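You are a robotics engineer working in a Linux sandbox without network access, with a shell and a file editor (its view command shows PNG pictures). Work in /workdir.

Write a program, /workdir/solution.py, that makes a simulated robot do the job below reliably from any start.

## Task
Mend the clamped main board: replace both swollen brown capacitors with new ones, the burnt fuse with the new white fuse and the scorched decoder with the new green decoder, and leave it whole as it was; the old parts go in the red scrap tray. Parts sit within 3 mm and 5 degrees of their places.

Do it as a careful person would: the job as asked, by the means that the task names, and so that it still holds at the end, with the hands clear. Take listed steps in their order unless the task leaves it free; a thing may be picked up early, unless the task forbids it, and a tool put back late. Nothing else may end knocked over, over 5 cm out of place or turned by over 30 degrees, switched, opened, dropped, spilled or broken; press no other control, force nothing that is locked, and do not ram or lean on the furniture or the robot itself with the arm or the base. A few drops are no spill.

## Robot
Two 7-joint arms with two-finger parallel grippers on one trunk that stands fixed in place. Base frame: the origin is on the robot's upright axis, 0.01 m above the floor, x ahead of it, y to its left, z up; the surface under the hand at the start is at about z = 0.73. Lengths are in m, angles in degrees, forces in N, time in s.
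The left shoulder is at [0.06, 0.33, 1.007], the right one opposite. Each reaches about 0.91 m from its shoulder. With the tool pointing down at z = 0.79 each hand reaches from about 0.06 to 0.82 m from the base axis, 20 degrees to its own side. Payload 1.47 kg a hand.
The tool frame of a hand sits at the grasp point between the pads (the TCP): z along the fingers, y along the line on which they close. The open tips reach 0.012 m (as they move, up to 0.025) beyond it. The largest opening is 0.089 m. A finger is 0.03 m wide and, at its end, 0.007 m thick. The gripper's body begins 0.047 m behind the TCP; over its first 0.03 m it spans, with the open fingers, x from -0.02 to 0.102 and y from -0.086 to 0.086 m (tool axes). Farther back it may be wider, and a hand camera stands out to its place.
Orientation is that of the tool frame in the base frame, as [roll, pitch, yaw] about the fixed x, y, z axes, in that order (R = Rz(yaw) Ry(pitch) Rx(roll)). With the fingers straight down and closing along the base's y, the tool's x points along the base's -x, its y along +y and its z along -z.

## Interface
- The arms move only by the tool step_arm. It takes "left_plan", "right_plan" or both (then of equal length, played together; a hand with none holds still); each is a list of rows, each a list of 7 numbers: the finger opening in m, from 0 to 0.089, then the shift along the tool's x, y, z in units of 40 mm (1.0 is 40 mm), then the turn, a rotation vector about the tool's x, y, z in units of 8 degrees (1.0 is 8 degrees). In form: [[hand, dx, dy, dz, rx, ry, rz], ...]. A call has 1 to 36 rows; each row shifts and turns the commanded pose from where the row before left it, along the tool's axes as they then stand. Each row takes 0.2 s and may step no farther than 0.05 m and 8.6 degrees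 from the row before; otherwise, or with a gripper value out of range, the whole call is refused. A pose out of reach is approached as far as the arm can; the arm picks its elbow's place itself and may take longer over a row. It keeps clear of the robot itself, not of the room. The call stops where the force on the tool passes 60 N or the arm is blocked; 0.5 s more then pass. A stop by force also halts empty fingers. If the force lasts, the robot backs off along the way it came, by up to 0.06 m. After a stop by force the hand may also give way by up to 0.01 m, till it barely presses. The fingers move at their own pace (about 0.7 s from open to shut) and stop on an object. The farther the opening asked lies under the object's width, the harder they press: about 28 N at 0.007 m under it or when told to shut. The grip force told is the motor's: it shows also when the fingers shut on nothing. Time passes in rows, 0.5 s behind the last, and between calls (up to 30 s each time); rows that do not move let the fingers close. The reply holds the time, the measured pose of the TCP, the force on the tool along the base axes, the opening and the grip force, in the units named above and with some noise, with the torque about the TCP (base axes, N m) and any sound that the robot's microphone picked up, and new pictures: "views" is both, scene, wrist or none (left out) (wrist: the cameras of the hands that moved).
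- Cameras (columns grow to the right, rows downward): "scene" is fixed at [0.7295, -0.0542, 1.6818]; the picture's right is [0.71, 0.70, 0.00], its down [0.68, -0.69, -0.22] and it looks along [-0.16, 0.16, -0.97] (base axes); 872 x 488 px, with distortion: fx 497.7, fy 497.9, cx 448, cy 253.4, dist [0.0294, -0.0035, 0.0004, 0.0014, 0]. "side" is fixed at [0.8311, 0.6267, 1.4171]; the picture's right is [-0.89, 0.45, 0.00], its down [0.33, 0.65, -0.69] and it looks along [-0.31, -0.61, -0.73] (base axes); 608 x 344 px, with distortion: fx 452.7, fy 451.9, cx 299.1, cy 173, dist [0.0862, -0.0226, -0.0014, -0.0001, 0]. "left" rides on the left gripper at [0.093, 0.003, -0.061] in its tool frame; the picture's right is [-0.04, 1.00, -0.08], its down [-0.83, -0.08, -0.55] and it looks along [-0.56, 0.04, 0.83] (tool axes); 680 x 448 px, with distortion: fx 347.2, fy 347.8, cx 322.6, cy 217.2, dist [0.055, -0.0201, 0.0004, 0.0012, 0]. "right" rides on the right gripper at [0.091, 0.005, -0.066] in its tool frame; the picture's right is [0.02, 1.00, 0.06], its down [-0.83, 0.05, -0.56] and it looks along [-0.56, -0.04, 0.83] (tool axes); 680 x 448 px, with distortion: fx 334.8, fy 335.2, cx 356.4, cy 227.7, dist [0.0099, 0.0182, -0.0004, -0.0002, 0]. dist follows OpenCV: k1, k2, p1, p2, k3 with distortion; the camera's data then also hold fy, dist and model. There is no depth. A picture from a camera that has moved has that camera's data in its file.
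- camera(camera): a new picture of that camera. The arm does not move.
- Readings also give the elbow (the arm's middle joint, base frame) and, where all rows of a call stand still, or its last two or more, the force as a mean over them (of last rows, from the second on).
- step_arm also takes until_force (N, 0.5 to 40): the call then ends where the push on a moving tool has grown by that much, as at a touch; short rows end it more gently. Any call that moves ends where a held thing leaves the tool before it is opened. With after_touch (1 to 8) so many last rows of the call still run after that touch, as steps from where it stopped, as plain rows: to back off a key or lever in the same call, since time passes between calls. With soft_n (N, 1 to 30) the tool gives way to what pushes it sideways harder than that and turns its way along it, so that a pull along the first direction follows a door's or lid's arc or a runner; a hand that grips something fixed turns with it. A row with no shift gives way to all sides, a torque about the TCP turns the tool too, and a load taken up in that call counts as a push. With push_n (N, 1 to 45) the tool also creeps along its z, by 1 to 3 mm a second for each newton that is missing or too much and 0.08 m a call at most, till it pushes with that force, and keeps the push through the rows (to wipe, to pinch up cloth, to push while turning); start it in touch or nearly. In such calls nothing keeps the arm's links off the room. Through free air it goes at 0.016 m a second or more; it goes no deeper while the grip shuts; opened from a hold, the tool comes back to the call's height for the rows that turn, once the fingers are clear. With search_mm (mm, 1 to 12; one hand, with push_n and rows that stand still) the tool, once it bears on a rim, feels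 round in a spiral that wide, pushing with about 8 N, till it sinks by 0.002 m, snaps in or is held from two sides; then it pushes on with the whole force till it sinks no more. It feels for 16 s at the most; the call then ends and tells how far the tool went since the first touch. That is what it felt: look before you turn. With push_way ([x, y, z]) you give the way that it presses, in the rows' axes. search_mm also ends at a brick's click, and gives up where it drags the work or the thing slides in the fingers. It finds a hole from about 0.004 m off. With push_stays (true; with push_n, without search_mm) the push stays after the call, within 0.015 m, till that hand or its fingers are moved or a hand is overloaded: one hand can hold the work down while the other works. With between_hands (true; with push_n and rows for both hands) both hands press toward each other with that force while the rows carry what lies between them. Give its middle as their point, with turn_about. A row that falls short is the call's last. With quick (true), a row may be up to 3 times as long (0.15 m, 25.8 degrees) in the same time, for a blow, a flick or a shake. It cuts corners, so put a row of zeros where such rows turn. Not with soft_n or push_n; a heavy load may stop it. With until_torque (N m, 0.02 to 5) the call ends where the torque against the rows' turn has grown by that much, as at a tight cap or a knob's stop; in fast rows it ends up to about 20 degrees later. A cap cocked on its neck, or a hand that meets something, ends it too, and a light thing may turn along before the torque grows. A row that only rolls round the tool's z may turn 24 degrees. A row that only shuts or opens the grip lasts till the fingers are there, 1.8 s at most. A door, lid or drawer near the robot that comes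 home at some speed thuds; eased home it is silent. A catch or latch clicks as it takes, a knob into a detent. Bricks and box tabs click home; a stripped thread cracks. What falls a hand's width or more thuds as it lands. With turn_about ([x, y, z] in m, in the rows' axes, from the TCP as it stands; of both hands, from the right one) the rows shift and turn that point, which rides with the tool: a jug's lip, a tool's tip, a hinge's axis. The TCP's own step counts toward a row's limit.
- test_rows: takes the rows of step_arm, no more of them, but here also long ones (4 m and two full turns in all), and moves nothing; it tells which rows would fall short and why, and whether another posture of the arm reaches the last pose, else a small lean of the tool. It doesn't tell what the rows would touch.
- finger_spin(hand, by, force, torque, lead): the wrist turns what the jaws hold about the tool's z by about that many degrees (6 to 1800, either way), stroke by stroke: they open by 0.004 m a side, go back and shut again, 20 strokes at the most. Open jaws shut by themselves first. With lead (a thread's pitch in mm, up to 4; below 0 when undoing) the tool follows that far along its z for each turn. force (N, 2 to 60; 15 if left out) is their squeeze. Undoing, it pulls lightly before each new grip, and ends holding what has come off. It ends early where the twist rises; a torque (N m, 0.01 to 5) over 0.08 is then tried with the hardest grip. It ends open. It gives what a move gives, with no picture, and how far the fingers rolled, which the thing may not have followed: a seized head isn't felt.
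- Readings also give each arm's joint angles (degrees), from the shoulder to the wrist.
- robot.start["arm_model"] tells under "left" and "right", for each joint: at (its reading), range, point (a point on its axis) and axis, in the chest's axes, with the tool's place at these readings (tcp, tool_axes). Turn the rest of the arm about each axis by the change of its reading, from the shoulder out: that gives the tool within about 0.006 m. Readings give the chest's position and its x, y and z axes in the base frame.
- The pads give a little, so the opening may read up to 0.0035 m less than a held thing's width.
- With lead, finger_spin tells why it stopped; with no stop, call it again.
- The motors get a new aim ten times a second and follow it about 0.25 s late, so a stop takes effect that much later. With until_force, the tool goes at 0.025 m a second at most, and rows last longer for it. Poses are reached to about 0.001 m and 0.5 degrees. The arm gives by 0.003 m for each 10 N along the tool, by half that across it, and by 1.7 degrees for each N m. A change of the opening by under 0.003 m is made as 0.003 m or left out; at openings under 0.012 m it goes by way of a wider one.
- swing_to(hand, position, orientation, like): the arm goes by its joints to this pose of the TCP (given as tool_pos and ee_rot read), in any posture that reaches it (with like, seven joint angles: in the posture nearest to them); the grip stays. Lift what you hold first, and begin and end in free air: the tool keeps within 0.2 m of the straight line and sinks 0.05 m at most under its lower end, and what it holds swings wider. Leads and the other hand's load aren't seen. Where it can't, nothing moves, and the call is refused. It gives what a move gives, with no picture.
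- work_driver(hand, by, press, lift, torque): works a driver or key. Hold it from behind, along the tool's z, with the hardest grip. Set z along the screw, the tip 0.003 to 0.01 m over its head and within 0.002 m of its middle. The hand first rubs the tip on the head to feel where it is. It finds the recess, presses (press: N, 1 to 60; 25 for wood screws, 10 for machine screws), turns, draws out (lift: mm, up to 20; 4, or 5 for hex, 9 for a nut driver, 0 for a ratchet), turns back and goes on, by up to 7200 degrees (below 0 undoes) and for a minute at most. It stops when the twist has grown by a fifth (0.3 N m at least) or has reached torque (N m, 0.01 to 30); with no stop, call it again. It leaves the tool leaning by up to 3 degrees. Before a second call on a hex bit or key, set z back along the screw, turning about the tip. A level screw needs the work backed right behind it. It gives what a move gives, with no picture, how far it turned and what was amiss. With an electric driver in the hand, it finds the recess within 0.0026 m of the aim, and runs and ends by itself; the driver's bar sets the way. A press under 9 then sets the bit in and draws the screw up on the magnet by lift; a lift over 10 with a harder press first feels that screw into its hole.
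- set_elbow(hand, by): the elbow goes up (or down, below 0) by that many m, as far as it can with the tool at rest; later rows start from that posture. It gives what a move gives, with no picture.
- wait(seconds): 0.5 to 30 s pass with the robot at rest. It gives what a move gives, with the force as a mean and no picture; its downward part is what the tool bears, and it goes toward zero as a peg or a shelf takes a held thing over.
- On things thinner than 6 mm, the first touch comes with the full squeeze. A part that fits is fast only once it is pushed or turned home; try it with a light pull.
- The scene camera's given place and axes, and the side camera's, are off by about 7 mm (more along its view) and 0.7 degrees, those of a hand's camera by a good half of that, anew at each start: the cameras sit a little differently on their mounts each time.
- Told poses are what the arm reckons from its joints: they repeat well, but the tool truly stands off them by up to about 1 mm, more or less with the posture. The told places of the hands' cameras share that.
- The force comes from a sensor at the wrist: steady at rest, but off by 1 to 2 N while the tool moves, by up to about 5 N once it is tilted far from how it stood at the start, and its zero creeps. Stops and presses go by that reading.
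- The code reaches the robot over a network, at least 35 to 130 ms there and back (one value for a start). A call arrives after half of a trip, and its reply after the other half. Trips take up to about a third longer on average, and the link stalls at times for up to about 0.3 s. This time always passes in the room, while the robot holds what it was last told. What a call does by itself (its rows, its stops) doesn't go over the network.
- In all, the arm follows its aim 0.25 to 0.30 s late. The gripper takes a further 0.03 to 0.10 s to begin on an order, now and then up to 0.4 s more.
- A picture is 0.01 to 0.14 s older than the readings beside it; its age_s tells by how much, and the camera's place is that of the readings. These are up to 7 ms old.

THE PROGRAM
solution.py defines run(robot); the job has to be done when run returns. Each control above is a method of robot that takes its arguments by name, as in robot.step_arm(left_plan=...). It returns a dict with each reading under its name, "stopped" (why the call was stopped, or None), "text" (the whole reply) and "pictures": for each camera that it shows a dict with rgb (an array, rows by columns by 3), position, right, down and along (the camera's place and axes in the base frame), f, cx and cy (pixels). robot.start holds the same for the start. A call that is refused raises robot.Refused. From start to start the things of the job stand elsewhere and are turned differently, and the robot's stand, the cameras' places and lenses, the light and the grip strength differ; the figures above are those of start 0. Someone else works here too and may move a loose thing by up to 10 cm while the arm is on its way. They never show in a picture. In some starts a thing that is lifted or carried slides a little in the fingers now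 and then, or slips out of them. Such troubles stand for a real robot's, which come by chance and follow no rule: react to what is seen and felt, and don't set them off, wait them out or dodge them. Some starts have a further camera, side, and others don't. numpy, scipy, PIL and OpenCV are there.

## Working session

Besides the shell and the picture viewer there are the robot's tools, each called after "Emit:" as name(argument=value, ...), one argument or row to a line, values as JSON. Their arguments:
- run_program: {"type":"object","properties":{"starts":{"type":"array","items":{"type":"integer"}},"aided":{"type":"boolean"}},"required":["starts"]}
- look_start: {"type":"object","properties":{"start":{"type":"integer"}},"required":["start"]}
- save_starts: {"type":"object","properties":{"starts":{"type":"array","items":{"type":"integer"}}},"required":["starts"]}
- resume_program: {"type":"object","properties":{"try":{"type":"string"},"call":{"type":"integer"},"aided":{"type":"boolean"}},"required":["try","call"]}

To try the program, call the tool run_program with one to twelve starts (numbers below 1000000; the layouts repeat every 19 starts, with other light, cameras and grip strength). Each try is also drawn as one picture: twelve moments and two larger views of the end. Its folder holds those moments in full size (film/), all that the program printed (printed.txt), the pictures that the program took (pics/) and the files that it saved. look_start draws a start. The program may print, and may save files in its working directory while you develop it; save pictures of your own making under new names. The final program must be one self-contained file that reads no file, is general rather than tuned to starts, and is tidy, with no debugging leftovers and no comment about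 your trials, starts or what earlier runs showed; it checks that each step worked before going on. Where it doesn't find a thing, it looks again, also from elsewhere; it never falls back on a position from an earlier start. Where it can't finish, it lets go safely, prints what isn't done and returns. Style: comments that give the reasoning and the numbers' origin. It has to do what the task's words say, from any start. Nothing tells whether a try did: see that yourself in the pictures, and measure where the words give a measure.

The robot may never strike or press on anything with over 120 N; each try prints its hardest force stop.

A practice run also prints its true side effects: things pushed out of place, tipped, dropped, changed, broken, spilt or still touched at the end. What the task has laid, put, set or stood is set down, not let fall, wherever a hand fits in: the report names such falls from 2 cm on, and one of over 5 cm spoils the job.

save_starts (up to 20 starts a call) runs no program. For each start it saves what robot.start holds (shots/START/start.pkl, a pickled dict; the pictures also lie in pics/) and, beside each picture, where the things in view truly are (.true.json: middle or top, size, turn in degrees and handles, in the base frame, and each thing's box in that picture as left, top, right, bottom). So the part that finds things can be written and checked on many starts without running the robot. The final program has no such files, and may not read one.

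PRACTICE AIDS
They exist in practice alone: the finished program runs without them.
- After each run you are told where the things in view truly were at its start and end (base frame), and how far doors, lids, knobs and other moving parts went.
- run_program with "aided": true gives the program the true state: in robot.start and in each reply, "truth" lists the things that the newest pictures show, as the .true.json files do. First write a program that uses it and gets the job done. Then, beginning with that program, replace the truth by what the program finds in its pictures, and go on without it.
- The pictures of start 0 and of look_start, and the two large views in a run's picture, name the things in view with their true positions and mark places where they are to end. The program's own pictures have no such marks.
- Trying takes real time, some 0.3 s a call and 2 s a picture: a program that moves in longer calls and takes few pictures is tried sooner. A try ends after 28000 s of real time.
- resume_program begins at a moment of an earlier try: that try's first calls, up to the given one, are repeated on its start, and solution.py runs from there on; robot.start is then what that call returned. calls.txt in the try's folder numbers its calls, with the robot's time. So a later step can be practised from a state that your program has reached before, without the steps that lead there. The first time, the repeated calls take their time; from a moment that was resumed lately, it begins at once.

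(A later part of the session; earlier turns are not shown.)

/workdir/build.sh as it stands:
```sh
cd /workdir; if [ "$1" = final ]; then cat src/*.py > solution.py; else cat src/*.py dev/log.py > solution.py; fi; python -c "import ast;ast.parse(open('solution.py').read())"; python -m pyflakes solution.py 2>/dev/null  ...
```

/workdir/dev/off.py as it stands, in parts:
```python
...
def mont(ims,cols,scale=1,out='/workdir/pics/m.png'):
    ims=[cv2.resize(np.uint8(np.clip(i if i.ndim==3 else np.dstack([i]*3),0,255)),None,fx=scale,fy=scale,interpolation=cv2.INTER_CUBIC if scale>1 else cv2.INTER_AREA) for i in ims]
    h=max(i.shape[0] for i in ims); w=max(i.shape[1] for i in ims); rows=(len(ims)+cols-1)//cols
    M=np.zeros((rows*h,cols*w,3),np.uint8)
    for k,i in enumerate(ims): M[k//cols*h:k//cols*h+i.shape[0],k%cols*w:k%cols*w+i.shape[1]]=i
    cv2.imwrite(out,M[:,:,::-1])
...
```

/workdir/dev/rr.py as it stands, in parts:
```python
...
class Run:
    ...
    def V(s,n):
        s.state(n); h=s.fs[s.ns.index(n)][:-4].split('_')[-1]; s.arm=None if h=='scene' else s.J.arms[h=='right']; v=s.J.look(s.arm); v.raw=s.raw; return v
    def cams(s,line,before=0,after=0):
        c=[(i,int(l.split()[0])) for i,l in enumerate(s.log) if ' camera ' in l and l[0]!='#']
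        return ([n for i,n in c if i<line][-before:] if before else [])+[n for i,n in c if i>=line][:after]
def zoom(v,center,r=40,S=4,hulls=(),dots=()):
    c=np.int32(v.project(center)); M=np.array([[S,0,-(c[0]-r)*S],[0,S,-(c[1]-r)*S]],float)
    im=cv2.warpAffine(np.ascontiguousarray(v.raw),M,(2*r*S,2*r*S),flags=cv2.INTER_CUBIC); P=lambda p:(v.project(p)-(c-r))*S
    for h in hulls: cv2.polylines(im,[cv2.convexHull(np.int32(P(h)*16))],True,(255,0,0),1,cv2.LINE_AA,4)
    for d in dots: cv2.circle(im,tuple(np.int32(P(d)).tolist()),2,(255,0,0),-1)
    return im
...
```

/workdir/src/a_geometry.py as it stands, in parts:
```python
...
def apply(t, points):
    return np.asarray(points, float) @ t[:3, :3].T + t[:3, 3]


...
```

```bash
cd /workdir && cat dev/log.py && cat dev/rr.py && cat dev/i2.py && cat dev/ed.py && cat lg sec && ls runs runs/014*start1* | head -60
```

```text
import pickle, time as _time, traceback as _tb
class Logged:
    def __init__(s,robot):
        s.r=robot; s.start=robot.start; s.Refused=robot.Refused; s.n=0; s.f=open('log.txt','w'); s.t0=_time.time(); s.rec=[]; s.truth={}
    def slim(s,r):
        r=dict(r); r['pictures']={c:dict(p,rgb=None) for c,p in (r.get('pictures') or {}).items()}; return r
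    def state(s):
        j=s.job; b=j.bench; nm=lambda k:k and k.name
        return dict(arms=[dict(at=a.at,aim=a.aim,width=a.width,grip=a.grip,joints=a.joints,load=nm(a.load),held=a.held,level=getattr(a,'level',None),eye_correction=a.eye_correction) for a in j.arms],
            bench=dict(board=b.board.copy(),k=b.k,mat=b.mat,tray=b.tray,tray_size=b.tray_size),loose=[(nm(e[0]),*e[1:]) for e in b.loose],holds=[nm(x.holds) for x in b.seats])
    def note(s,*a): print('#',*a,file=s.f); s.f.flush()
    def __getattr__(s,name):
        def call(**k):
            try: r=getattr(s.r,name)(**k)
            except s.Refused as e: s.note('REFUSED',name,e); s.note(k); raise
            s.n+=1
            if name=='camera': s.rec.append((s.n,s.state()))
            h=k.get('hand') or ('left' if 'left_plan' in k else 'right')
            if 'time' in r and h+'_tool_pos' in r:
                o=' '.join('%s=%s'%(a[:6],b) for a,b in k.items() if a not in('left_plan','right_plan','position','orientation','like','hand','push_way'))
                st=(r['stopped'] or '').replace('the force on the tool changed by as much as was asked','TOUCH').split('; the commanded')[0]
                print(s.n,r['time'],name[:2],h[0].upper(),len(k.get(h+'_plan',[])),o,np.array(r[h+'_tool_pos'])*1000,'F',np.array(r[h+'_force']),'w',round(r[h+'_grip_width']*1000,1),*([np.int32(r[h+'_joint angles'])] if name=='swing_to' else []),st,r.get('heard') or '',file=s.f)
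                if 'search_mm' in k or 'left the' in st: s.note('TEXT',r['text'].split('\n')[0][:300])
            else: print(s.n,name,k.get('camera') or r['text'],file=s.f)
            s.f.flush(); s.last=r
            return r
        return call
def _show(v):
    if isinstance(v,np.ndarray) and v.shape==(4,4): return 'T(%s %s)'%(v[:3,3]*1000,Rotation.from_matrix(v[:3,:3]).as_euler('xyz',degrees=True).round())
    if isinstance(v,np.ndarray): return str(v*(1000 if v.shape==(3,) else 1)) if v.size<13 else '.'
    if isinstance(v,(tuple,list)): return '('+' '.join(_show(a) for a in v)+')' if len(v)<9 else '.'
    if isinstance(v,(float,np.floating)): return '%.3g'%v
    if isinstance(v,Grip): return 'Grip(%s %.1f c%.1f)'%(_show(v.t),v.width*1000,v.cost)
    if isinstance(v,Seat): return 'seat:'+v.new.name.split()[-1]
    return getattr(v,'name',None) or (str(v) if isinstance(v,(int,bool,str,np.bool_,type(None))) else '.')
_run=run; MAXFAIL=5
def run(robot):
    import warnings; warnings.simplefilter('ignore')
    np.set_printoptions(precision=1,suppress=True,linewidth=220,formatter={'float':lambda v:'%.1f'%v,'int':str})
    L=Logged(robot); G=globals()
    def wrap(f,name,args=True):
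        def g(*a,**k):
            t0=_time.process_time()
            if name in('remove','fit_new','scrap','set_aside','hand_over','inspect','set_in','press_home','let_go','pick_up','survey','drag'): L.note('>>',name,_show(a[1:]))
            try: r=f(*a,**k)
            except Failed as e:
                if not hasattr(e,'told'): e.told=1; L.note('FAILED in',name,e); L.fails=L.__dict__.get('fails',0)+1
                if L.fails>MAXFAIL: raise RuntimeError('too many failures')
                raise
            if name=='fit': L.note('  fit',[f.name for f in _tb.extract_stack(limit=3)[:2] if f.name not in('refine','g')][-1],r[0],'%.2f'%r[1])
            elif name in('measure_held',): L.note(name,_show(a[1].held))
            elif name in('register','calibrate','survey'): L.note(name,_show(a[0].bench.board),'%.4f'%a[0].bench.k,*([_show(a[0].bench.mat),_show(a[0].bench.tray)] if name=='survey' else []))
            elif r is not None or name=='examine': L.note(name,'->',_show(r),'%.1fs'%(_time.process_time()-t0))
            return r
        return g
    G['fit']=wrap(G['fit'],'fit')
    for c,names in((Repair,'remove fit_new scrap set_aside hand_over inspect set_in press_home let_go pick_up survey calibrate register examine find_cover plan_pull put_down choose_grip measure_held drag'),(Bench,'spot_loose')):
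        for n in names.split():
            if hasattr(c,n): setattr(c,n,wrap(getattr(c,n),n))
    _i=Repair.__init__
    def init(self,r): _i(self,r); L.job=self
    Repair.__init__=init
    _s=Arm.settle
    def settle(self,t,*a,**k): _s(self,t,*a,**k); L.note('settle',(self.at[:3,3]-t[:3,3])*1000,turn_between(t,self.at))
    Arm.settle=settle
    try: _run(L)
    except Exception: L.note(_tb.format_exc()); print(_tb.format_exc()[-400:])
    finally:
        L.note('END real %.0f s cpu %.0f'%(_time.time()-L.t0,_time.process_time()))
        with open('rec.pkl','wb') as f: pickle.dump((L.slim(robot.start),dict(L.rec),[p and np.float16(p.image) for p in(L.job.bench.board_print,L.job.bench.cover_print)]),f)
from off import *
import json
KINDS={k.name:k for k in(CAPACITOR,OLD_CAPACITOR,DECODER,OLD_DECODER,FUSE,OLD_FUSE,COVER)}; KINDS[None]=None
class Run:
    def __init__(s,name):
        s.R=R=sorted(glob.glob('/workdir/runs/'+name+'*'))[0]+'/'
        s.start,s.rec,pr=pickle.load(open(R+'rec.pkl','rb'))
        for p in s.start['pictures'].values(): p['rgb']=np.zeros((4,4,3))
        s.Refused=Exception; s.J=Repair(s); s.B=s.J.bench; s.log=open(R+'log.txt').read().split('\n')
        s.ns=sorted(s.rec); s.fs=[f for f in sorted(glob.glob(R+'pics/*.png'),key=lambda f:int(f.split('/')[-1].split('_')[0])) if not f.split('/')[-1].startswith('000')]
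        for n,im,h in zip(('board_print','cover_print'),pr,((.074,.044),COVER.size[:2]/2-2*MM)):
            p=Print.__new__(Print); p.points=grid(pose(),*h,Print.STEP); p.image=np.float32(im); setattr(s.B,n,p)
    def camera(s,camera):
        f=s.fs[s.ns.index(s.n)]; p=json.load(open(f[:-3]+'json')); p['rgb']=cv2.imread(f)[:,:,::-1]; s.raw=p['rgb']; return dict(pictures={camera:p})
    def state(s,n):
        st=s.rec[n]; s.n=n
        for a,d in zip(s.J.arms,st['arms']): a.__dict__.update(d); a.load=KINDS[d['load']]
        s.B.__dict__.update(st['bench']); s.B.loose=[(KINDS[e[0]],*e[1:]) for e in st['loose']]
        for x,h in zip(s.B.seats,st['holds']): x.holds=KINDS[h]
    def V(s,n):
        s.state(n); h=s.fs[s.ns.index(n)][:-4].split('_')[-1]; s.arm=None if h=='scene' else s.J.arms[h=='right']; v=s.J.look(s.arm); v.raw=s.raw; return v
    def cams(s,line,before=0,after=0):
        c=[(i,int(l.split()[0])) for i,l in enumerate(s.log) if ' camera ' in l and l[0]!='#']
        return ([n for i,n in c if i<line][-before:] if before else [])+[n for i,n in c if i>=line][:after]
def zoom(v,center,r=40,S=4,hulls=(),dots=()):
    c=np.int32(v.project(center)); M=np.array([[S,0,-(c[0]-r)*S],[0,S,-(c[1]-r)*S]],float)
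    im=cv2.warpAffine(np.ascontiguousarray(v.raw),M,(2*r*S,2*r*S),flags=cv2.INTER_CUBIC); P=lambda p:(v.project(p)-(c-r))*S
    for h in hulls: cv2.polylines(im,[cv2.convexHull(np.int32(P(h)*16))],True,(255,0,0),1,cv2.LINE_AA,4)
    for d in dots: cv2.circle(im,tuple(np.int32(P(d)).tolist()),2,(255,0,0),-1)
    return im
def parthulls(kind,t,k):
    b=-kind.size[2]/2/MM
    return [apply(t,kind.body*k)]+[apply(t,block((x-a/2,-c/2,b-5.6),(x+a/2,c/2,b))*k) for x,a,c in kind.prongs]
e=lambda t:((t[:3,3]*1000).round(1),Rotation.from_matrix(t[:3,:3]).as_euler('xyz',degrees=True).round(1))
from rr import *
ims=[]; maps={}
for d in sorted(glob.glob('../runs/014*')):
    r=Run(d.split('/')[-1])
    for i,l in enumerate(r.log):
        if '>> set_in' in l and ('cap' in l or 'dec' in l or 'fus' in l):
            if not any('follow_slide' in x for x in r.log[i:i+12]): continue
            n=r.cams(i,0,2)[-1]; v=r.V(n); arm=r.arm; t=arm.at@arm.held; k=r.B.k
            s=min((s for s in r.B.seats if s.new is arm.load),key=lambda s:apart(r.B.seated(s),t)[0]); T=scaled(r.B.seated(s),k)@shift(((11 if 'fus' in l else 5.5)*MM-s.place[2])*Z)
            m=v.colours(v.project(grid(T,.02,.007,.0001))); maps.setdefault(r.B.seats.index(s),[]).append(m/m.mean()*120)
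            if 'cap' in l:
                m=v.colours(v.project(grid(scaled(t,k)@shift(.011*Z),.008,.008,.0002))); g=np.log(m[...,0]+15)
                A=np.arange(-44,45,1); sc=[(lambda q:q[28:53,28:53])(sum(strip_mean(g,a+b,50,3,0,4)+strip_mean(g,a+b,50,3,0,-4)-2*strip_mean(g,a+b,50,2) for b in(0,90))) for a in A]
                j=np.unravel_index(np.argmax(sc),np.shape(sc)); print(d[-6:],i,arm.name,'roll',A[j[0]],'off',(j[2]-12)*.2,(j[1]-12)*.2,'%.2f'%np.max(sc),e(arm.held))
out=[]
for s,ms in sorted(maps.items()):
    for m in [np.mean(ms,0)]+(ms*2)[:2]:
        m=np.uint8(np.clip(m,0,255)).copy()
        for x in range(0,401,20):
            for y in range(10,141,20): m[y,x]=(255,0,0)
        m[70,::4]=m[::4,200]=(255,0,0); out.append(m[::-1])
mont(out,3,1.25)
import re
def sub(f,a,b,n=1):
    f='/workdir/src/'+f+'.py' if '/' not in f else f; s=open(f).read(); assert a in s,(f,a[:60]); open(f,'w').write(s.replace(a,b) if n==0 else s.replace(a,b,n))
def method(f,name,text,nth=0):
    """replace a def (with its indentation) by text"""
    f='/workdir/src/'+f+'.py'; s=open(f).read(); m=list(re.finditer(r'^( *)def %s\('%name,s,re.M))[nth]; ind=len(m.group(1))
    e=re.compile(r'\n+(?= {0,%d}\S)'%ind).search(s,m.end()); end=e.start() if e else len(s.rstrip('\n'))
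    open(f,'w').write(s[:m.start()]+text.strip('\n')+s[end:] if text else s[:m.start()]+s[end:].lstrip('\n'))
#!/bin/bash
# lg RUN FROM TO [all]
f=$(ls -d /workdir/runs/$1*|head -1)/log.txt
grep -n "" $f | sed -n "$2,$3p" | sed 's/stopped in row \([0-9]*\) ([a-z]* hand)://; s/  */ /g; s/\.0\([] ]\)/\1/g; s/-0\([] ]\)/0\1/g; s/new //g' | if [ -n "$4" ]; then cat; else grep -E "#|TOUCH|snap|pop|thud|search|left the" | grep -v -E "spot_loose|fit find_tray|fit register|plan_pull|>> pick_up"; fi | cut -c1-${W:-150}
#!/bin/bash
# sec RUN NAME NTH [lines] : compact section of the log after the NTH '>> NAME'
f=$(ls -d /workdir/runs/$1*|head -1)/log.txt
a=$(grep -n ">> $2" $f | sed -n "$3p" | cut -d: -f1)
n=${4:-$(tail -n +$((a+1)) $f | grep -n -m1 ">>" | cut -d: -f1)}
/workdir/lg $1 $a $((a+${n:-30}-1)) a | grep -v -E "fit register|TEXT" | sed -E 's/^[0-9]+:([0-9]+) [0-9.]+ (st )?/\1 /; s/ w [0-9.]+ ?/ /'
runs:
002_start0
003_start0
004_start0
005_start0
005_start4
005_start7
006_start4
007_start4
008_start4
009_start4
010_start4
011_start20
011_start25
011_start30
011_start31
011_start36
012_start4
013_start1
013_start2
013_start3
014_start1
014_start2
014_start3
014_start5
014_start6
014_start8
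015_start3
015_start5

runs/014_start1:
calls.txt
film
film.png
log.txt
pics
printed.txt
rec.pkl
solution.py
```

```bash
cd /workdir && cat dev/x1.py dev/off.py dev/pp.py dev/i1.py; nproc; free -g | head -2
```

```text
def probe(self,seat,grid_x,grid_y):
    arm=self.arms[1]; B=self.bench; keep={}
    c=arm.close_on
    def close(*a): c(*a); keep['home']=inverse(B.board)@arm.at
    arm.close_on=close; self.pull_out(arm,seat); del arm.close_on
    home=self.hover(arm,seat,keep['home']); f=open('probe.txt','a'); R=B.board[:3,:3]
    def off(): return '(%.1f %.1f %.1f|%d)'%(*((arm.at[:3,3]-home[:3,3])@R/MM),arm.force[2]-arm.tare[2])
    def wiggle(a,turns=2):
        c=arm.aim; arm.move(*[shift(a*MM*np.array([np.cos(u),np.sin(u),0]))@c for u in np.arange(6*turns)*np.pi/3],c,loaded=True)
    print('#',seat.old.name,file=f)
    ref=shift(R[:,1]*np.sign(seat.place[1])*(seat.old.size[1]/2+5.5*MM)*B.k)@home
    arm.move(shift(.012*Z)@ref); arm.settle(shift(.003*Z)@ref); arm.touch(-.008*Z); print('ref',off(),file=f); arm.bear(2.5); print('ref',off(),file=f); arm.move(shift(.012*Z)@ref,step=.005)
    for x,y,yaw in zip(grid_x,grid_y,[0]*(len(grid_x)-2)+[3,-5]):
        t=moved(shift(R@[x*MM,y*MM,0])@home,[0,0,0,0,0,yaw]); arm.settle(shift(.009*Z)@t); arm.tare=arm.force; arm.heard=''
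        o=[x,y,yaw,arm.move_by(-.0095*Z,step=1.2*MM,until_force=2.5),off()]
        arm.bear(3); o+=[off()]; wiggle(1.3); o+=['w',off()]; arm.bear(4); wiggle(2); o+=['w',off()]; arm.bear(6); wiggle(2); o+=['w',off(),arm.heard]
        print(*o,file=f); f.flush()
        if 'snap' in arm.heard: seat.holds=seat.old; arm.set_grip(arm.width+PLAY); arm.move_by(HOVER*Z); arm.close_on=close; self.pull_out(arm,seat); del arm.close_on; home=self.hover(arm,seat,keep['home']); continue
        arm.bear(0); arm.move(pose(home,[*arm.at[:2,3],home[2,3]+.01]),step=.004,loaded=True)
    arm.move(shift(.012*Z)@ref); arm.settle(shift(.003*Z)@ref); arm.touch(-.008*Z); print('ref',off(),file=f); arm.move(shift(HOVER*Z)@home); self.follow_slide(arm); f.close()
    self.scrap(arm)
def mend(self):
    self.survey(); B=self.bench
    gx=[0,0,.6,-.6,0,0,1.2,-1.2,0,0,1.8,0,0,0]; gy=[0,0,0,0,.6,-.6,0,0,1.2,-1.2,0,-1.8,0,0]
    probe(self,B.capacitors[0],gx,gy)
    self.remove(B.cover); probe(self,B.decoder,gx,gy)
Repair.mend=mend
import pickle,glob,sys,time
for f in sorted(glob.glob('/workdir/src/*.py')): exec(compile(open(f).read(),f,'exec'))
np.set_printoptions(precision=2,suppress=True,linewidth=190)
def load(f):
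    D=pickle.load(open(f,'rb'))
    for d in D:
        d['pic']['rgb']=cv2.imdecode(d['pic']['rgb'],1)
    return D
def view(d,**k): return View(d['pic'],[b for t,w in d['hands'].values() for b in hand_boxes(t,w)[:-2]],**k)
def mont(ims,cols,scale=1,out='/workdir/pics/m.png'):
    ims=[cv2.resize(np.uint8(np.clip(i if i.ndim==3 else np.dstack([i]*3),0,255)),None,fx=scale,fy=scale,interpolation=cv2.INTER_CUBIC if scale>1 else cv2.INTER_AREA) for i in ims]
    h=max(i.shape[0] for i in ims); w=max(i.shape[1] for i in ims); rows=(len(ims)+cols-1)//cols
    M=np.zeros((rows*h,cols*w,3),np.uint8)
    for k,i in enumerate(ims): M[k//cols*h:k//cols*h+i.shape[0],k%cols*w:k%cols*w+i.shape[1]]=i
    cv2.imwrite(out,M[:,:,::-1])
def things(D,name):
    out={}
    for d in D:
        for t in d['truth'] or []:
            if t['name']==name and 'centre' in t: out[tuple(t['centre'])]=t
    return list(out.values())
def old(f):
    r=pickle.load(open(f,'rb')); h=list(r['pictures'])[0]; st=r.get('state',r)
    return dict(cam=h,pic=r['pictures'][h],hands={n:(pose(Rotation.from_euler('xyz',st[n+'_ee_rot'],degrees=True).as_matrix(),st[n+'_tool_pos']),st[n+'_grip_width']) for n in('left','right')})
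import sys,glob,cv2,numpy as np
# pp.py RUN n[:x0,y0,x1,y1] ...   montage of the pictures of log calls n
R=sorted(glob.glob('/workdir/runs/'+sys.argv[1]+'*'))[0]+'/'
ns=[int(l.split()[0]) for l in open(R+'log.txt') if ' camera ' in l and l[0]!='#']; fs=[f for f in sorted(glob.glob(R+'pics/*.png'),key=lambda f:int(f.split('/')[-1].split('_')[0])) if not f.split('/')[-1].startswith('000')]
ims=[]
for a in sys.argv[2:]:
    n,*c=a.split(':'); im=cv2.imread(fs[ns.index(int(n))])
    if c: x0,y0,x1,y1=map(int,c[0].split(',')); im=im[y0:y1,x0:x1]
    s=min(500/im.shape[1],340/im.shape[0]); im=cv2.resize(im,None,fx=s,fy=s,interpolation=cv2.INTER_CUBIC if s>1 else cv2.INTER_AREA); cv2.putText(im,n,(3,14),0,.5,(0,255,255)); ims.append(im)
cols=min(3,len(ims)) if len(ims)!=4 else 2
h=max(i.shape[0] for i in ims); w=max(i.shape[1] for i in ims); M=np.zeros(((len(ims)+cols-1)//cols*h,cols*w,3),np.uint8)
for k,i in enumerate(ims): M[k//cols*h:k//cols*h+i.shape[0],k%cols*w:k%cols*w+i.shape[1]]=i
cv2.imwrite('/workdir/pics/m.png',M)
from rr import *
ims=[]
for a in sys.argv[1:]:
    name,line=a.split(':'); r=Run(name); ns=r.cams(int(line),3,2); r.V(ns[-1]); arm=r.arm; held=arm.held; kind=arm.load
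    for n in ns[:3]:
        v=r.V(n); t=arm.at@held; ims.append(zoom(v,apply(t,-.008*Z),50,3,parthulls(kind,t,r.B.k)))
    v=r.V(ns[-1]); t=arm.at@held; ims.append(zoom(v,t[:3,3],50,3,parthulls(kind,t,r.B.k)))
    s=min(r.B.seats,key=lambda s:apart(r.B.seated(s),t)[0]); T=r.B.seated(s); b=5.5-s.place[2]/MM
    ims.append(zoom(v,apply(T,b*MM*r.B.k*Z),25+25*(kind is DECODER),6-3*(kind is DECODER),[apply(T,block((x-a/2,-c/2,b-.01),(x+a/2,c/2,b))*r.B.k) for x,a,c in kind.prongs]))
mont(ims,5)
2
               total        used        free      shared  buff/cache   available
Mem:               3           0           3           0           0           3
```

```bash
cd /workdir && sh build.sh && cd dev && python i2.py | tail -25
```

```text
start1 255 left roll -1 off 1.4000000000000001 1.4000000000000001 1.07 (array([ 1.7, -0.3, 24.5]), array([ 179.5,   -2.7, -152.1]))
start1 419 right roll -9 off 0.2 0.2 1.24 (array([-0.3, -0.1, 26.4]), array([-179.9,    0. ,  -93.5]))
start1 630 left roll -2 off -0.4 -1.0 1.12 (array([ 1.2, -0.1, 25. ]), array([177.8,  -0.4,  60.4]))
start2 244 left roll -1 off -0.4 -1.6 0.96 (array([ 0.8, -0.3, 25.4]), array([-179.4,    0.3,   62.3]))
start2 360 left roll 2 off -0.6000000000000001 -1.8 1.04 (array([ 0.7, -0.1, 24.6]), array([-179.3,   -0.1,   65.5]))
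start3 268 left roll 2 off 0.6000000000000001 1.0 0.95 (array([ 0.7,  0. , 25.4]), array([ 178.8,   -1.3, -107.8]))
start3 404 right roll 25 off 1.6 -1.6 1.77 (array([ 1.1,  0.3, 27.5]), array([179. ,   2.9, 147.6]))
start5 224 right roll -4 off 0.6000000000000001 2.4000000000000004 1.36 (array([ 0.8,  0.3, 25.3]), array([-179.1,    0.4,  -99.8]))
start5 243 right roll -3 off 0.4 1.4000000000000001 1.36 (array([ 0.6,  0.1, 24.7]), array([-176.2,    0.9,  -99.8]))
start5 374 left roll -4 off -0.8 -0.8 0.65 (array([-0.9,  0.2, 24.6]), array([-179.6,    0.3,   55.7]))
start5 393 left roll -4 off -0.6000000000000001 -0.8 0.64 (array([-0.9,  0.2, 24.6]), array([-179.6,    0.3,   55.7]))
start5 479 right roll -1 off -0.6000000000000001 0.8 1.21 (array([ 0.7, -0.2, 24.1]), array([179.3,  -1.3, -75.7]))
start5 498 right roll 0 off -0.6000000000000001 2.0 1.24 (array([ 0.7, -0. , 24.9]), array([-177.9,   -1.9,  -75.7]))
start6 288 right roll 2 off 2.0 -1.8 0.87 (array([-0.4,  0.2, 26. ]), array([-176.2,   -2.2,  130.4]))
start6 414 right roll -5 off 0.2 -2.0 0.99 (array([ 0.9,  0.3, 26.9]), array([177.4,   1. , 106. ]))
start6 433 right roll -5 off 0.4 -1.4000000000000001 0.80 (array([ 1. ,  0.3, 25.4]), array([178.6,   0.8, 106. ]))
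start6 542 right roll -2 off 1.0 -2.0 0.93 (array([ 0.4,  0.3, 25.8]), array([177.7,   1.2, 124.2]))
start6 560 right roll -1 off 1.6 -2.2 0.92 (array([ 0.4,  0.3, 25.8]), array([177.7,   1.2, 124.2]))
start8 217 right roll -1 off 0.4 0.0 1.20 (array([-0.8, -0. , 26.8]), array([169.9,   6.2, 117.3]))
start8 350 left roll -2 off -1.6 -1.2000000000000002 1.01 (array([-0.2, -0.3, 26. ]), array([179.8,  -1.3,  38.1]))
```

View /workdir/pics/m.png

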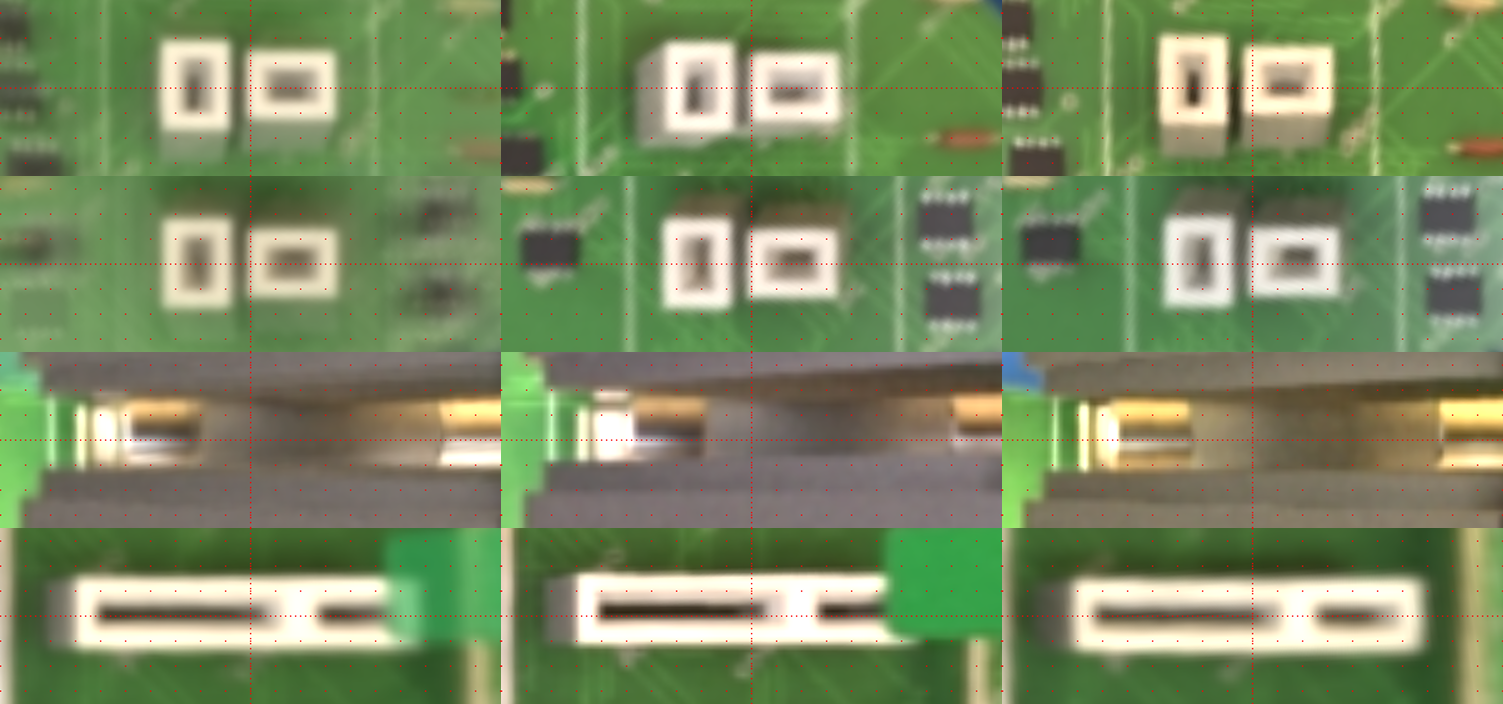

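```bash
cd /workdir && cat runs/015_start*/probe.txt | cut -c1-170; python dev/ins.py 014 | cut -c1-220
```

```text
# swollen capacitor
ref (-0.4 17.7 -0.5|0)
ref (-0.4 17.7 -0.5|2)
0 0 0 True (-0.4 0.3 6.5|0) (-0.3 0.2 6.6|1) w (0.4 -0.2 6.3|2) w (0.3 -0.0 5.5|2) w (0.2 -0.0 5.2|4) 
0 0 0 True (-0.0 -0.0 7.1|0) (0.2 -0.0 7.0|1) w (0.9 -0.3 6.5|2) w (1.1 -0.7 5.5|2) w (1.2 -0.9 5.2|5) 
0.6 0 0 True (0.9 -0.4 6.3|0) (1.1 -0.6 6.3|1) w (1.3 -0.9 6.0|3) w (1.5 -1.1 5.5|3) w (1.5 -1.1 5.2|5) 
-0.6 0 0 True (-0.0 0.3 6.2|0) (-0.0 0.3 6.2|2) w (0.0 -0.8 5.8|3) w (0.3 -1.1 5.4|3) w (0.5 -0.9 5.1|4) 
0 0.6 0 True (-0.5 0.3 6.6|0) (-0.4 0.2 6.7|1) w (-0.2 -0.0 6.1|2) w (0.2 -0.1 5.8|3) w (0.3 -0.2 5.4|4) 
0 -0.6 0 True (0.2 0.1 6.2|0) (0.3 -0.1 6.3|1) w (0.5 -0.3 6.2|2) w (0.6 -0.7 5.5|2) w (0.6 -0.8 5.3|4) 
1.2 0 0 True (1.1 -0.6 6.4|0) (1.2 -0.7 6.4|1) w (1.3 -1.0 6.0|2) w (1.0 -0.9 5.5|2) w (1.0 -0.9 5.2|4) 
-1.2 0 0 True (-0.3 0.1 6.4|0) (-0.3 0.1 6.4|2) w (-0.2 -0.2 6.0|2) w (-0.1 -0.3 5.3|2) w (0.1 -0.5 5.1|3) 
0 1.2 0 True (0.0 1.9 5.8|0) (-0.6 0.4 6.0|2) w (-0.4 0.5 5.8|3) w (-0.0 0.3 5.2|3) w (0.1 0.2 5.0|4) 
0 -1.2 0 True (0.2 -0.0 6.1|0) (0.3 -0.3 6.5|1) w (0.3 -0.5 5.9|2) w (0.2 -0.3 5.6|3) w (0.4 -0.3 5.2|3) 
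1.8 0 0 True (1.2 -0.3 5.9|0) (1.3 -0.7 6.0|2) w (1.3 -1.2 5.7|3) w (1.3 -1.1 5.5|3) w (1.5 -0.6 5.1|4) 
0 -1.8 0 True (0.6 -0.5 6.7|0) (0.7 -0.8 6.9|1) w (0.9 -1.0 6.3|1) w (0.8 -0.8 5.9|2) w (1.2 -1.2 5.3|3) 
0 0 3 True (-0.4 -0.1 6.8|0) (-0.2 -0.2 6.8|1) w (0.3 -0.3 5.7|2) w (0.3 -0.4 5.5|3) w (0.3 -0.8 5.0|3) 
0 0 -5 True (-0.3 -0.0 6.6|0) (-0.1 -0.2 6.4|2) w (0.3 -0.6 6.0|1) w (0.1 -0.5 5.2|2) w (0.1 -0.5 4.8|5) 
ref (0.4 18.1 -1.0|0)
# scorched decoder
ref (0.2 11.5 -0.6|0)
ref (0.7 11.0 -0.5|2)
0 0 0 True (0.0 0.1 1.3|0) (0.4 -0.4 1.2|2) w (0.4 -0.5 1.2|2) w (0.0 0.2 0.1|1) w (0.1 -0.0 0.1|4) snap
0 0 0 True (0.1 0.1 1.4|0) (0.2 -0.1 1.3|2) w (0.4 -0.2 1.3|2) w (-0.0 0.2 0.0|2) w (0.1 0.1 0.0|4) snap
0.6 0 0 True (0.2 0.2 1.2|0) (0.4 -0.3 1.1|1) w (0.4 -0.3 0.9|2) w (0.2 -0.1 0.0|2) w (0.2 -0.0 0.0|4) snap
-0.6 0 0 True (-0.5 0.2 1.1|0) (-0.5 -0.2 1.1|0) w (-0.2 -0.2 0.9|3) w (-0.5 -0.1 1.0|2) w (-0.2 0.1 -0.1|3) snap
0 0.6 0 True (-0.3 0.5 1.3|0) (0.0 0.3 1.2|2) w (0.2 -0.1 1.1|3) w (0.2 -0.1 1.1|3) w (-0.1 0.1 0.1|2) snap
0 -0.6 0 True (-0.2 -0.0 1.1|1) (0.3 -0.3 1.1|1) w (0.3 -0.3 1.1|2) w (-0.2 -0.0 1.0|3) w (-0.1 -0.0 0.0|4) snap
1.2 0 0 True (0.2 0.1 1.3|0) (0.3 -0.0 1.2|1) w (0.3 -0.0 1.1|2) w (0.2 0.5 1.1|3) w (0.2 0.2 -0.2|3) snap
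-1.2 0 0 True (0.1 0.6 2.8|0) (-0.0 0.3 2.1|0) w (-0.0 0.3 1.8|0) w (0.3 0.3 -0.2|0) w (0.4 0.2 -0.2|3) snap
0 1.2 0 True (-0.4 0.5 1.2|0) (-0.3 0.5 1.1|2) w (0.2 0.1 0.9|3) w (-0.0 0.1 -0.1|3) w (0.1 0.1 -0.1|3) snap
0 -1.2 0 True (-0.0 -0.4 4.8|0) (0.5 -0.3 4.7|1) w (0.9 -0.3 4.0|0) w (0.5 -0.0 2.5|0) w (0.7 0.1 0.9|3) 
1.8 0 0 True (0.7 0.1 2.8|-1) (0.6 -0.0 1.7|0) w (0.7 -0.0 2.1|0) w (0.7 -0.0 1.0|1) w (0.4 0.3 -0.1|1) snap
0 -1.8 0 True (0.2 -0.3 4.1|0) (0.4 -0.9 5.2|2) w (0.6 -0.7 4.3|1) w (0.3 -0.4 3.1|0) w (0.1 -0.3 1.1|3) 
0 0 3 True (-0.4 0.2 4.9|0) (-0.0 0.0 5.0|1) w (0.6 -0.3 4.8|2) w (0.7 -0.1 4.9|4) w (0.7 -0.2 4.8|4) 
0 0 -5 True (0.2 0.5 6.2|0) (0.9 -0.7 5.5|3) w (1.1 -0.5 5.5|2) w (1.2 -0.4 5.4|2) w (1.3 -0.5 5.3|4) 
ref (0.4 12.9 -0.5|0)
# swollen capacitor
ref (-0.1 17.4 -0.4|0)
ref (0.1 16.5 -0.6|1)
0 0 0 True (-0.1 0.2 6.6|0) (-0.0 -0.2 6.7|1) w (-0.0 -0.1 6.4|1) w (-0.0 -0.1 6.1|2) w (-0.1 -0.1 6.0|3) 
0 0 0 True (-0.2 -0.3 6.7|0) (-0.1 -0.4 6.8|2) w (0.0 -0.5 6.6|2) w (-0.1 -0.5 6.4|2) w (0.0 -0.5 6.0|4) 
0.6 0 0 True (-0.1 -0.1 7.5|0) (0.1 -0.2 7.2|2) w (0.2 -0.4 7.0|1) w (-0.1 -0.4 6.4|4) w (-0.1 -0.6 6.1|3) 
-0.6 0 0 True (-0.2 -0.3 7.5|0) (-0.2 -0.5 7.4|1) w (0.0 -0.7 6.6|2) w (-0.1 -0.4 6.3|3) w (0.1 -0.6 6.1|4) 
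0 0.6 0 True (-0.2 0.6 7.1|0) (-0.1 0.4 7.0|1) w (-0.1 0.5 6.8|3) w (-0.1 0.4 6.6|3) w (-0.0 0.6 6.2|4) 
0 -0.6 0 True (-0.1 0.3 7.1|0) (-0.2 0.4 7.0|1) w (-0.1 0.3 7.0|2) w (-0.1 0.3 6.7|3) w (-0.0 0.3 6.2|4) 
1.2 0 0 True (0.4 0.6 6.9|0) (0.4 0.6 6.9|1) w (0.3 0.5 6.6|2) w (0.4 0.8 6.5|3) w (0.5 0.3 6.2|3) 
-1.2 0 0 True (-0.1 0.4 6.9|0) (0.3 0.3 6.9|1) w (0.4 0.3 6.6|2) w (0.4 0.6 6.3|3) w (0.3 0.6 6.0|4) 
0 1.2 0 True (0.2 0.3 7.1|0) (0.2 0.3 6.9|2) w (0.4 0.1 6.6|2) w (0.3 0.2 6.4|3) w (0.4 -0.1 6.1|3) 
0 -1.2 0 True (-0.0 0.2 6.8|0) (-0.1 0.0 6.9|1) w (-0.0 -0.1 6.5|1) w (-0.0 0.1 6.4|2) w (0.1 -0.3 5.8|4) 
1.8 0 0 True (2.2 0.1 6.1|0) (2.3 -0.7 5.9|2) w (3.0 -0.9 6.2|3) w (3.1 -0.5 6.2|4) w (4.2 -0.8 6.0|5) 
0 -1.8 0 True (-0.4 -1.5 7.4|0) (-0.3 -1.6 7.3|1) w (-1.0 -2.8 6.4|3) w (-1.1 -2.9 6.5|3) w (-1.0 -3.1 6.0|3) 
0 0 3 True (-0.2 0.0 6.2|0) (-0.1 -0.3 6.1|2) w (-0.7 -1.4 5.7|2) w (-0.8 -2.4 5.6|5) w (-0.6 -3.0 5.5|4) 
0 0 -5 True (0.1 0.1 6.0|0) (0.3 -0.3 5.9|2) w (-0.7 -1.3 5.9|4) w (-0.8 -1.4 5.9|3) w (-0.9 -1.4 5.6|5) 
ref (-0.2 17.3 -0.4|0)
# scorched decoder
ref (-0.2 10.8 -1.0|0)
ref (0.1 10.2 -1.1|2)
0 0 0 True (-0.2 0.2 0.9|0) (-0.1 0.1 0.9|1) w (-0.0 0.0 0.8|2) w (-0.2 0.6 0.8|4) w (-0.2 0.1 0.8|5) 
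0 0 0 True (0.0 0.4 1.1|0) (0.1 0.1 1.0|3) w (0.2 -0.0 1.0|2) w (0.1 0.3 1.0|3) w (0.1 0.0 1.0|4) 
0.6 0 0 True (0.1 0.2 3.2|0) (0.2 -0.1 3.4|1) w (-0.0 -0.1 2.2|0) w (0.1 0.3 1.0|0) w (0.2 -0.2 0.9|3) 
-0.6 0 0 True (-0.3 0.2 1.2|0) (-0.2 -0.1 1.1|3) w (0.2 -0.2 1.1|3) w (-0.3 -0.1 1.1|2) w (-0.0 -0.1 1.0|6) 
0 0.6 0 True (-0.1 0.4 1.1|0) (0.1 -0.1 1.0|1) w (0.1 -0.1 1.0|3) w (0.2 -0.0 1.0|2) w (0.2 -0.1 0.9|5) 
0 -0.6 0 True (-0.1 -0.1 3.0|0) (-0.1 -0.2 2.8|1) w (-0.0 -0.5 2.5|0) w (0.4 -0.1 1.0|2) w (0.4 -0.3 0.9|4) 
1.2 0 0 True (0.5 -0.1 3.6|0) (0.4 -0.4 3.3|2) w (0.7 -0.3 2.2|0) w (0.6 -0.9 1.5|0) w (0.6 -1.2 1.0|3) 
-1.2 0 0 True (-0.5 -0.7 3.2|0) (0.0 -1.0 1.4|0) w (0.1 -0.9 1.0|0) w (0.3 -1.3 1.0|2) w (0.3 -1.3 1.0|4) 
0 1.2 0 True (-0.1 1.8 5.7|0) (0.1 1.4 5.7|3) w (1.3 0.0 4.2|1) w (0.6 -0.9 1.5|0) w (0.6 -1.4 0.9|3) 
0 -1.2 0 True (0.3 -1.0 0.8|0) (0.5 -1.3 0.7|1) w (0.8 -1.3 0.7|3) w (0.7 -1.3 0.7|4) w (0.8 -1.5 0.6|5) 
1.8 0 0 True (1.5 0.4 5.8|0) (1.5 -0.5 4.7|0) w (1.5 -0.8 4.6|1) w (0.8 -1.5 3.1|0) w (0.7 -2.4 1.1|1) 
0 -1.8 0 True (0.3 -1.6 0.9|0) (0.4 -1.9 0.8|1) w (0.8 -1.8 0.8|4) w (1.0 -2.0 0.9|2) w (1.0 -2.1 0.8|5) 
0 0 3 True (-0.2 0.2 5.6|0) (-0.0 -0.6 5.6|2) w (1.4 -1.8 4.5|3) w (1.6 -2.1 4.5|3) w (1.5 -2.1 4.5|6) 
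0 0 -5 True (0.5 0.2 5.7|0) (-0.0 -0.4 5.7|3) w (-0.1 -1.1 5.7|4) w (1.3 -1.9 4.7|3) w (1.5 -2.0 4.7|5) 
ref (-0.2 10.1 -0.9|0)
== 014_start1
255 L cap sl(-0.9 0.4 -1.9 0.88) T5.6@0 4.9@5 S(1.3,-0.9)3.4@6 3.4@7 3.5@10 3.5@4 |rel FAIL
419 R cap sl(0.5 1.3 -2.2 0.95) T4.4@0 3.5@5 3.5@8 3.3@12 3.4@3 |rel FAIL
558 L cap FAIL
630 L cap sl(0.7 -1.1 0.6 1.00) T5.7@0 5.1@3 S(-0.9,1.2)2.4@10 2.4@9 2.3@12 |rel FAIL
== 014_start2
244 L cap sl(-0.3 -0.8 2.4 0.95) T6.7@0 4.9@2 S(0.4,0.6)0.2@0SNAP(0.4,0.6) |rel
360 L cap sl(0.1 -1.5 1.3 1.00) T3.9@-1 3.1@5 2.8@7 0.4@7SNAP(0.1,0.5) 0.5@3 |rel
546 R fus sl(-0.5 -0.0 1.8 0.52) T2.2@0 2.2@3 2.2@6 1.7@9 0.6@11 0.6@4 |rel T1.6@1 1.3@6 0.9@10 -1.2@17SNAP(-1.0,-0.5) -0.8@7
764 R dec sl(0.4 -0.5 -3.1 1.00) T4.8@1 4.8@3 4.9@7 4.9@7 4.9@11 4.9@6 |rel FAIL
852 R cov sl(-0.6 0.3 -0.7 0.94) T9.1@1 4.9@4 S(0.2,-0.2)-2.0@2SNAP(0.2,-0.2) |rel
== 014_start3
268 L cap sl(1.0 -1.4 0.7 1.00) T6.0@0 4.4@4 S(-0.7,1.4)0.3@10 0.3@8 0.2@12 0.2@3 |rel T5.2@0 5.2@5 5.0@11 4.6@17 1.2@20SNAP(-0.7,0.2) 1.2@5
404 R cap sl(-0.4 -0.4 -3.6 0.78) T4.6@0 4.6@2 4.6@6 S(3.7,-0.2)-0.7@8 -0.9@9 -1.3@10 -1.4@4 |rel FAIL
520 R fus sl(-0.3 -0.3 -0.0 0.55) T3.5@0 3.1@5 2.9@8 2.7@11 2.7@2 |rel T3.1@0 2.7@6 2.3@10 0.9@16 0.7@25 0.6@33 0.5@40 0.4@47 0.9@4 FAIL
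== 014_start5
224 R cap sl(-0.1 -0.7 -2.9 0.85) T5.9@0 5.7@3 S(5.0,-2.5)3.2@8
243 R cap sl(-0.0 0.5 -1.8 0.86) T5.9@0 5.1@4 S(1.8,-3.4)3.2@5 3.1@7 3.1@11 2.9@5 |rel T4.7@0 4.7@5 4.4@12 3.3@19 -0.2@23SNAP(-10.3,0.0) 0.7@8
374 L cap sl(-0.3 -0.4 -0.2 1.00) T5.0@0 4.7@5 S(1.7,3.7)3.5@6 3.6@2
393 L cap sl(-0.4 -0.1 -0.8 1.00) T5.0@0 5.0@2 4.7@5 S(1.8,5.5)3.8@7 FAIL
479 R cap sl(0.1 0.7 -2.9 0.93) T4.6@0 4.0@6 S(-4.6,-5.3)3.3@0
498 R cap sl(0.3 -0.3 -1.1 1.00) T4.7@0 4.7@3 4.2@5 S(-4.5,-2.2)2.8@6 FAIL
672 R fus sl(-0.8 0.4 -0.0 0.67) T2.1@-3 1.9@5 1.9@8 1.6@11 |rel T1.5@-1 0.8@2SNAP(-0.4,0.0)
850 L dec sl(0.0 1.4 -4.6 1.00) T1.3@-1 -0.8@2 -1.3@5 -1.4@8 -1.2@4 |rel FAIL
897 R cov sl(0.7 -0.6 -2.6 1.00) T1.3@1 0.8@3 0.8@5 0.9@7 0.9@11 0.2@4SNAP(0.2,-0.1) |rel
== 014_start6
288 R cap sl(0.1 -1.2 -4.7 1.00) T5.6@-2 5.6@3 5.2@7 S(0.7,0.2)3.8@0 3.8@6 3.8@13 3.7@3 |rel T5.3@1 5.4@6 5.3@12 5.1@17 4.6@24 1.1@28SNAP(-1.7,0.9) 1.2@9
414 R cap sl(0.0 -1.5 1.2 0.95) T7.1@-1 7.0@3 5.9@5 S(-5.7,-2.9)4.3@0
433 R cap sl(0.6 -0.1 6.3 0.95) T6.8@0 6.8@3 5.9@5 S(-2.7,-1.4)4.5@0 FAIL
542 R cap sl(-0.3 0.0 -2.2 1.00) T5.4@0 4.9@5 S(-3.8,-2.4)3.0@6
560 R cap sl(0.0 -0.7 -2.5 0.95) T5.4@0 5.4@2 4.9@6 S(-2.0,-3.0)3.0@1 3.0@8 2.8@14 2.9@2 FAIL
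769 L fus sl(0.1 0.3 1.0 0.72) T3.4@0 3.4@4 2.9@6 1.9@10 2.0@5 |rel T3.2@0 2.9@4 2.7@10 1.7@14 -0.7@20SNAP(-3.7,0.1) 0.4@8
== 014_start8
217 R cap sl(1.0 0.5 -5.2 0.94) T6.2@0 4.8@4 S(-0.4,0.5)1.1@7 1.0@9 0.9@10 0.6@5 |rel T5.0@0 4.6@4 4.1@10 2.3@17 1.5@22 1.5@29 FAIL
350 L cap sl(-0.0 -0.2 -3.3 1.00) T4.9@0 4.9@2 4.2@4 S(0.6,-0.2)-1.6@0SNAP(0.6,-0.2) |rel
774 R dec sl(0.5 0.2 1.7 0.98) T2.1@0 2.0@2 1.8@4 1.6@7 1.6@11 2.0@6 |rel T2.4@0 2.5@5 2.4@10 2.1@17 1.0@21SNAP(-1.6,-0.7) 0.9@10
826 R cov sl(0.0 0.1 -0.6 1.00) T0.4@0 0.3@5 0.2@8 0.1@10 0.3@4 |rel T2.3@0 2.0@4 1.8@9 1.7@15 0.8@23 0.4@29SNAP(-0.8,-0.5) 1.0@11
```

```bash
cd /workdir/dev && cat > j1.py <<'E'
from rr import *
ims=[]
for name,line in (('014_start2',244),('014_start3',268),('014_start6',288)):
    r=Run(name); ns=r.cams(int(line),4,2); r.V(ns[-1]); arm=r.arm; held=arm.held; kind=arm.load
    for n in ns[:4]:
        v=r.V(n); t=arm.at@held; ims.append(zoom(v,apply(t,-.003*Z),48,4,[],apply(t,kind.body[::3]*r.B.k)))
mont(ims,4)
E
python j1.py
```

```text
(no output)
```

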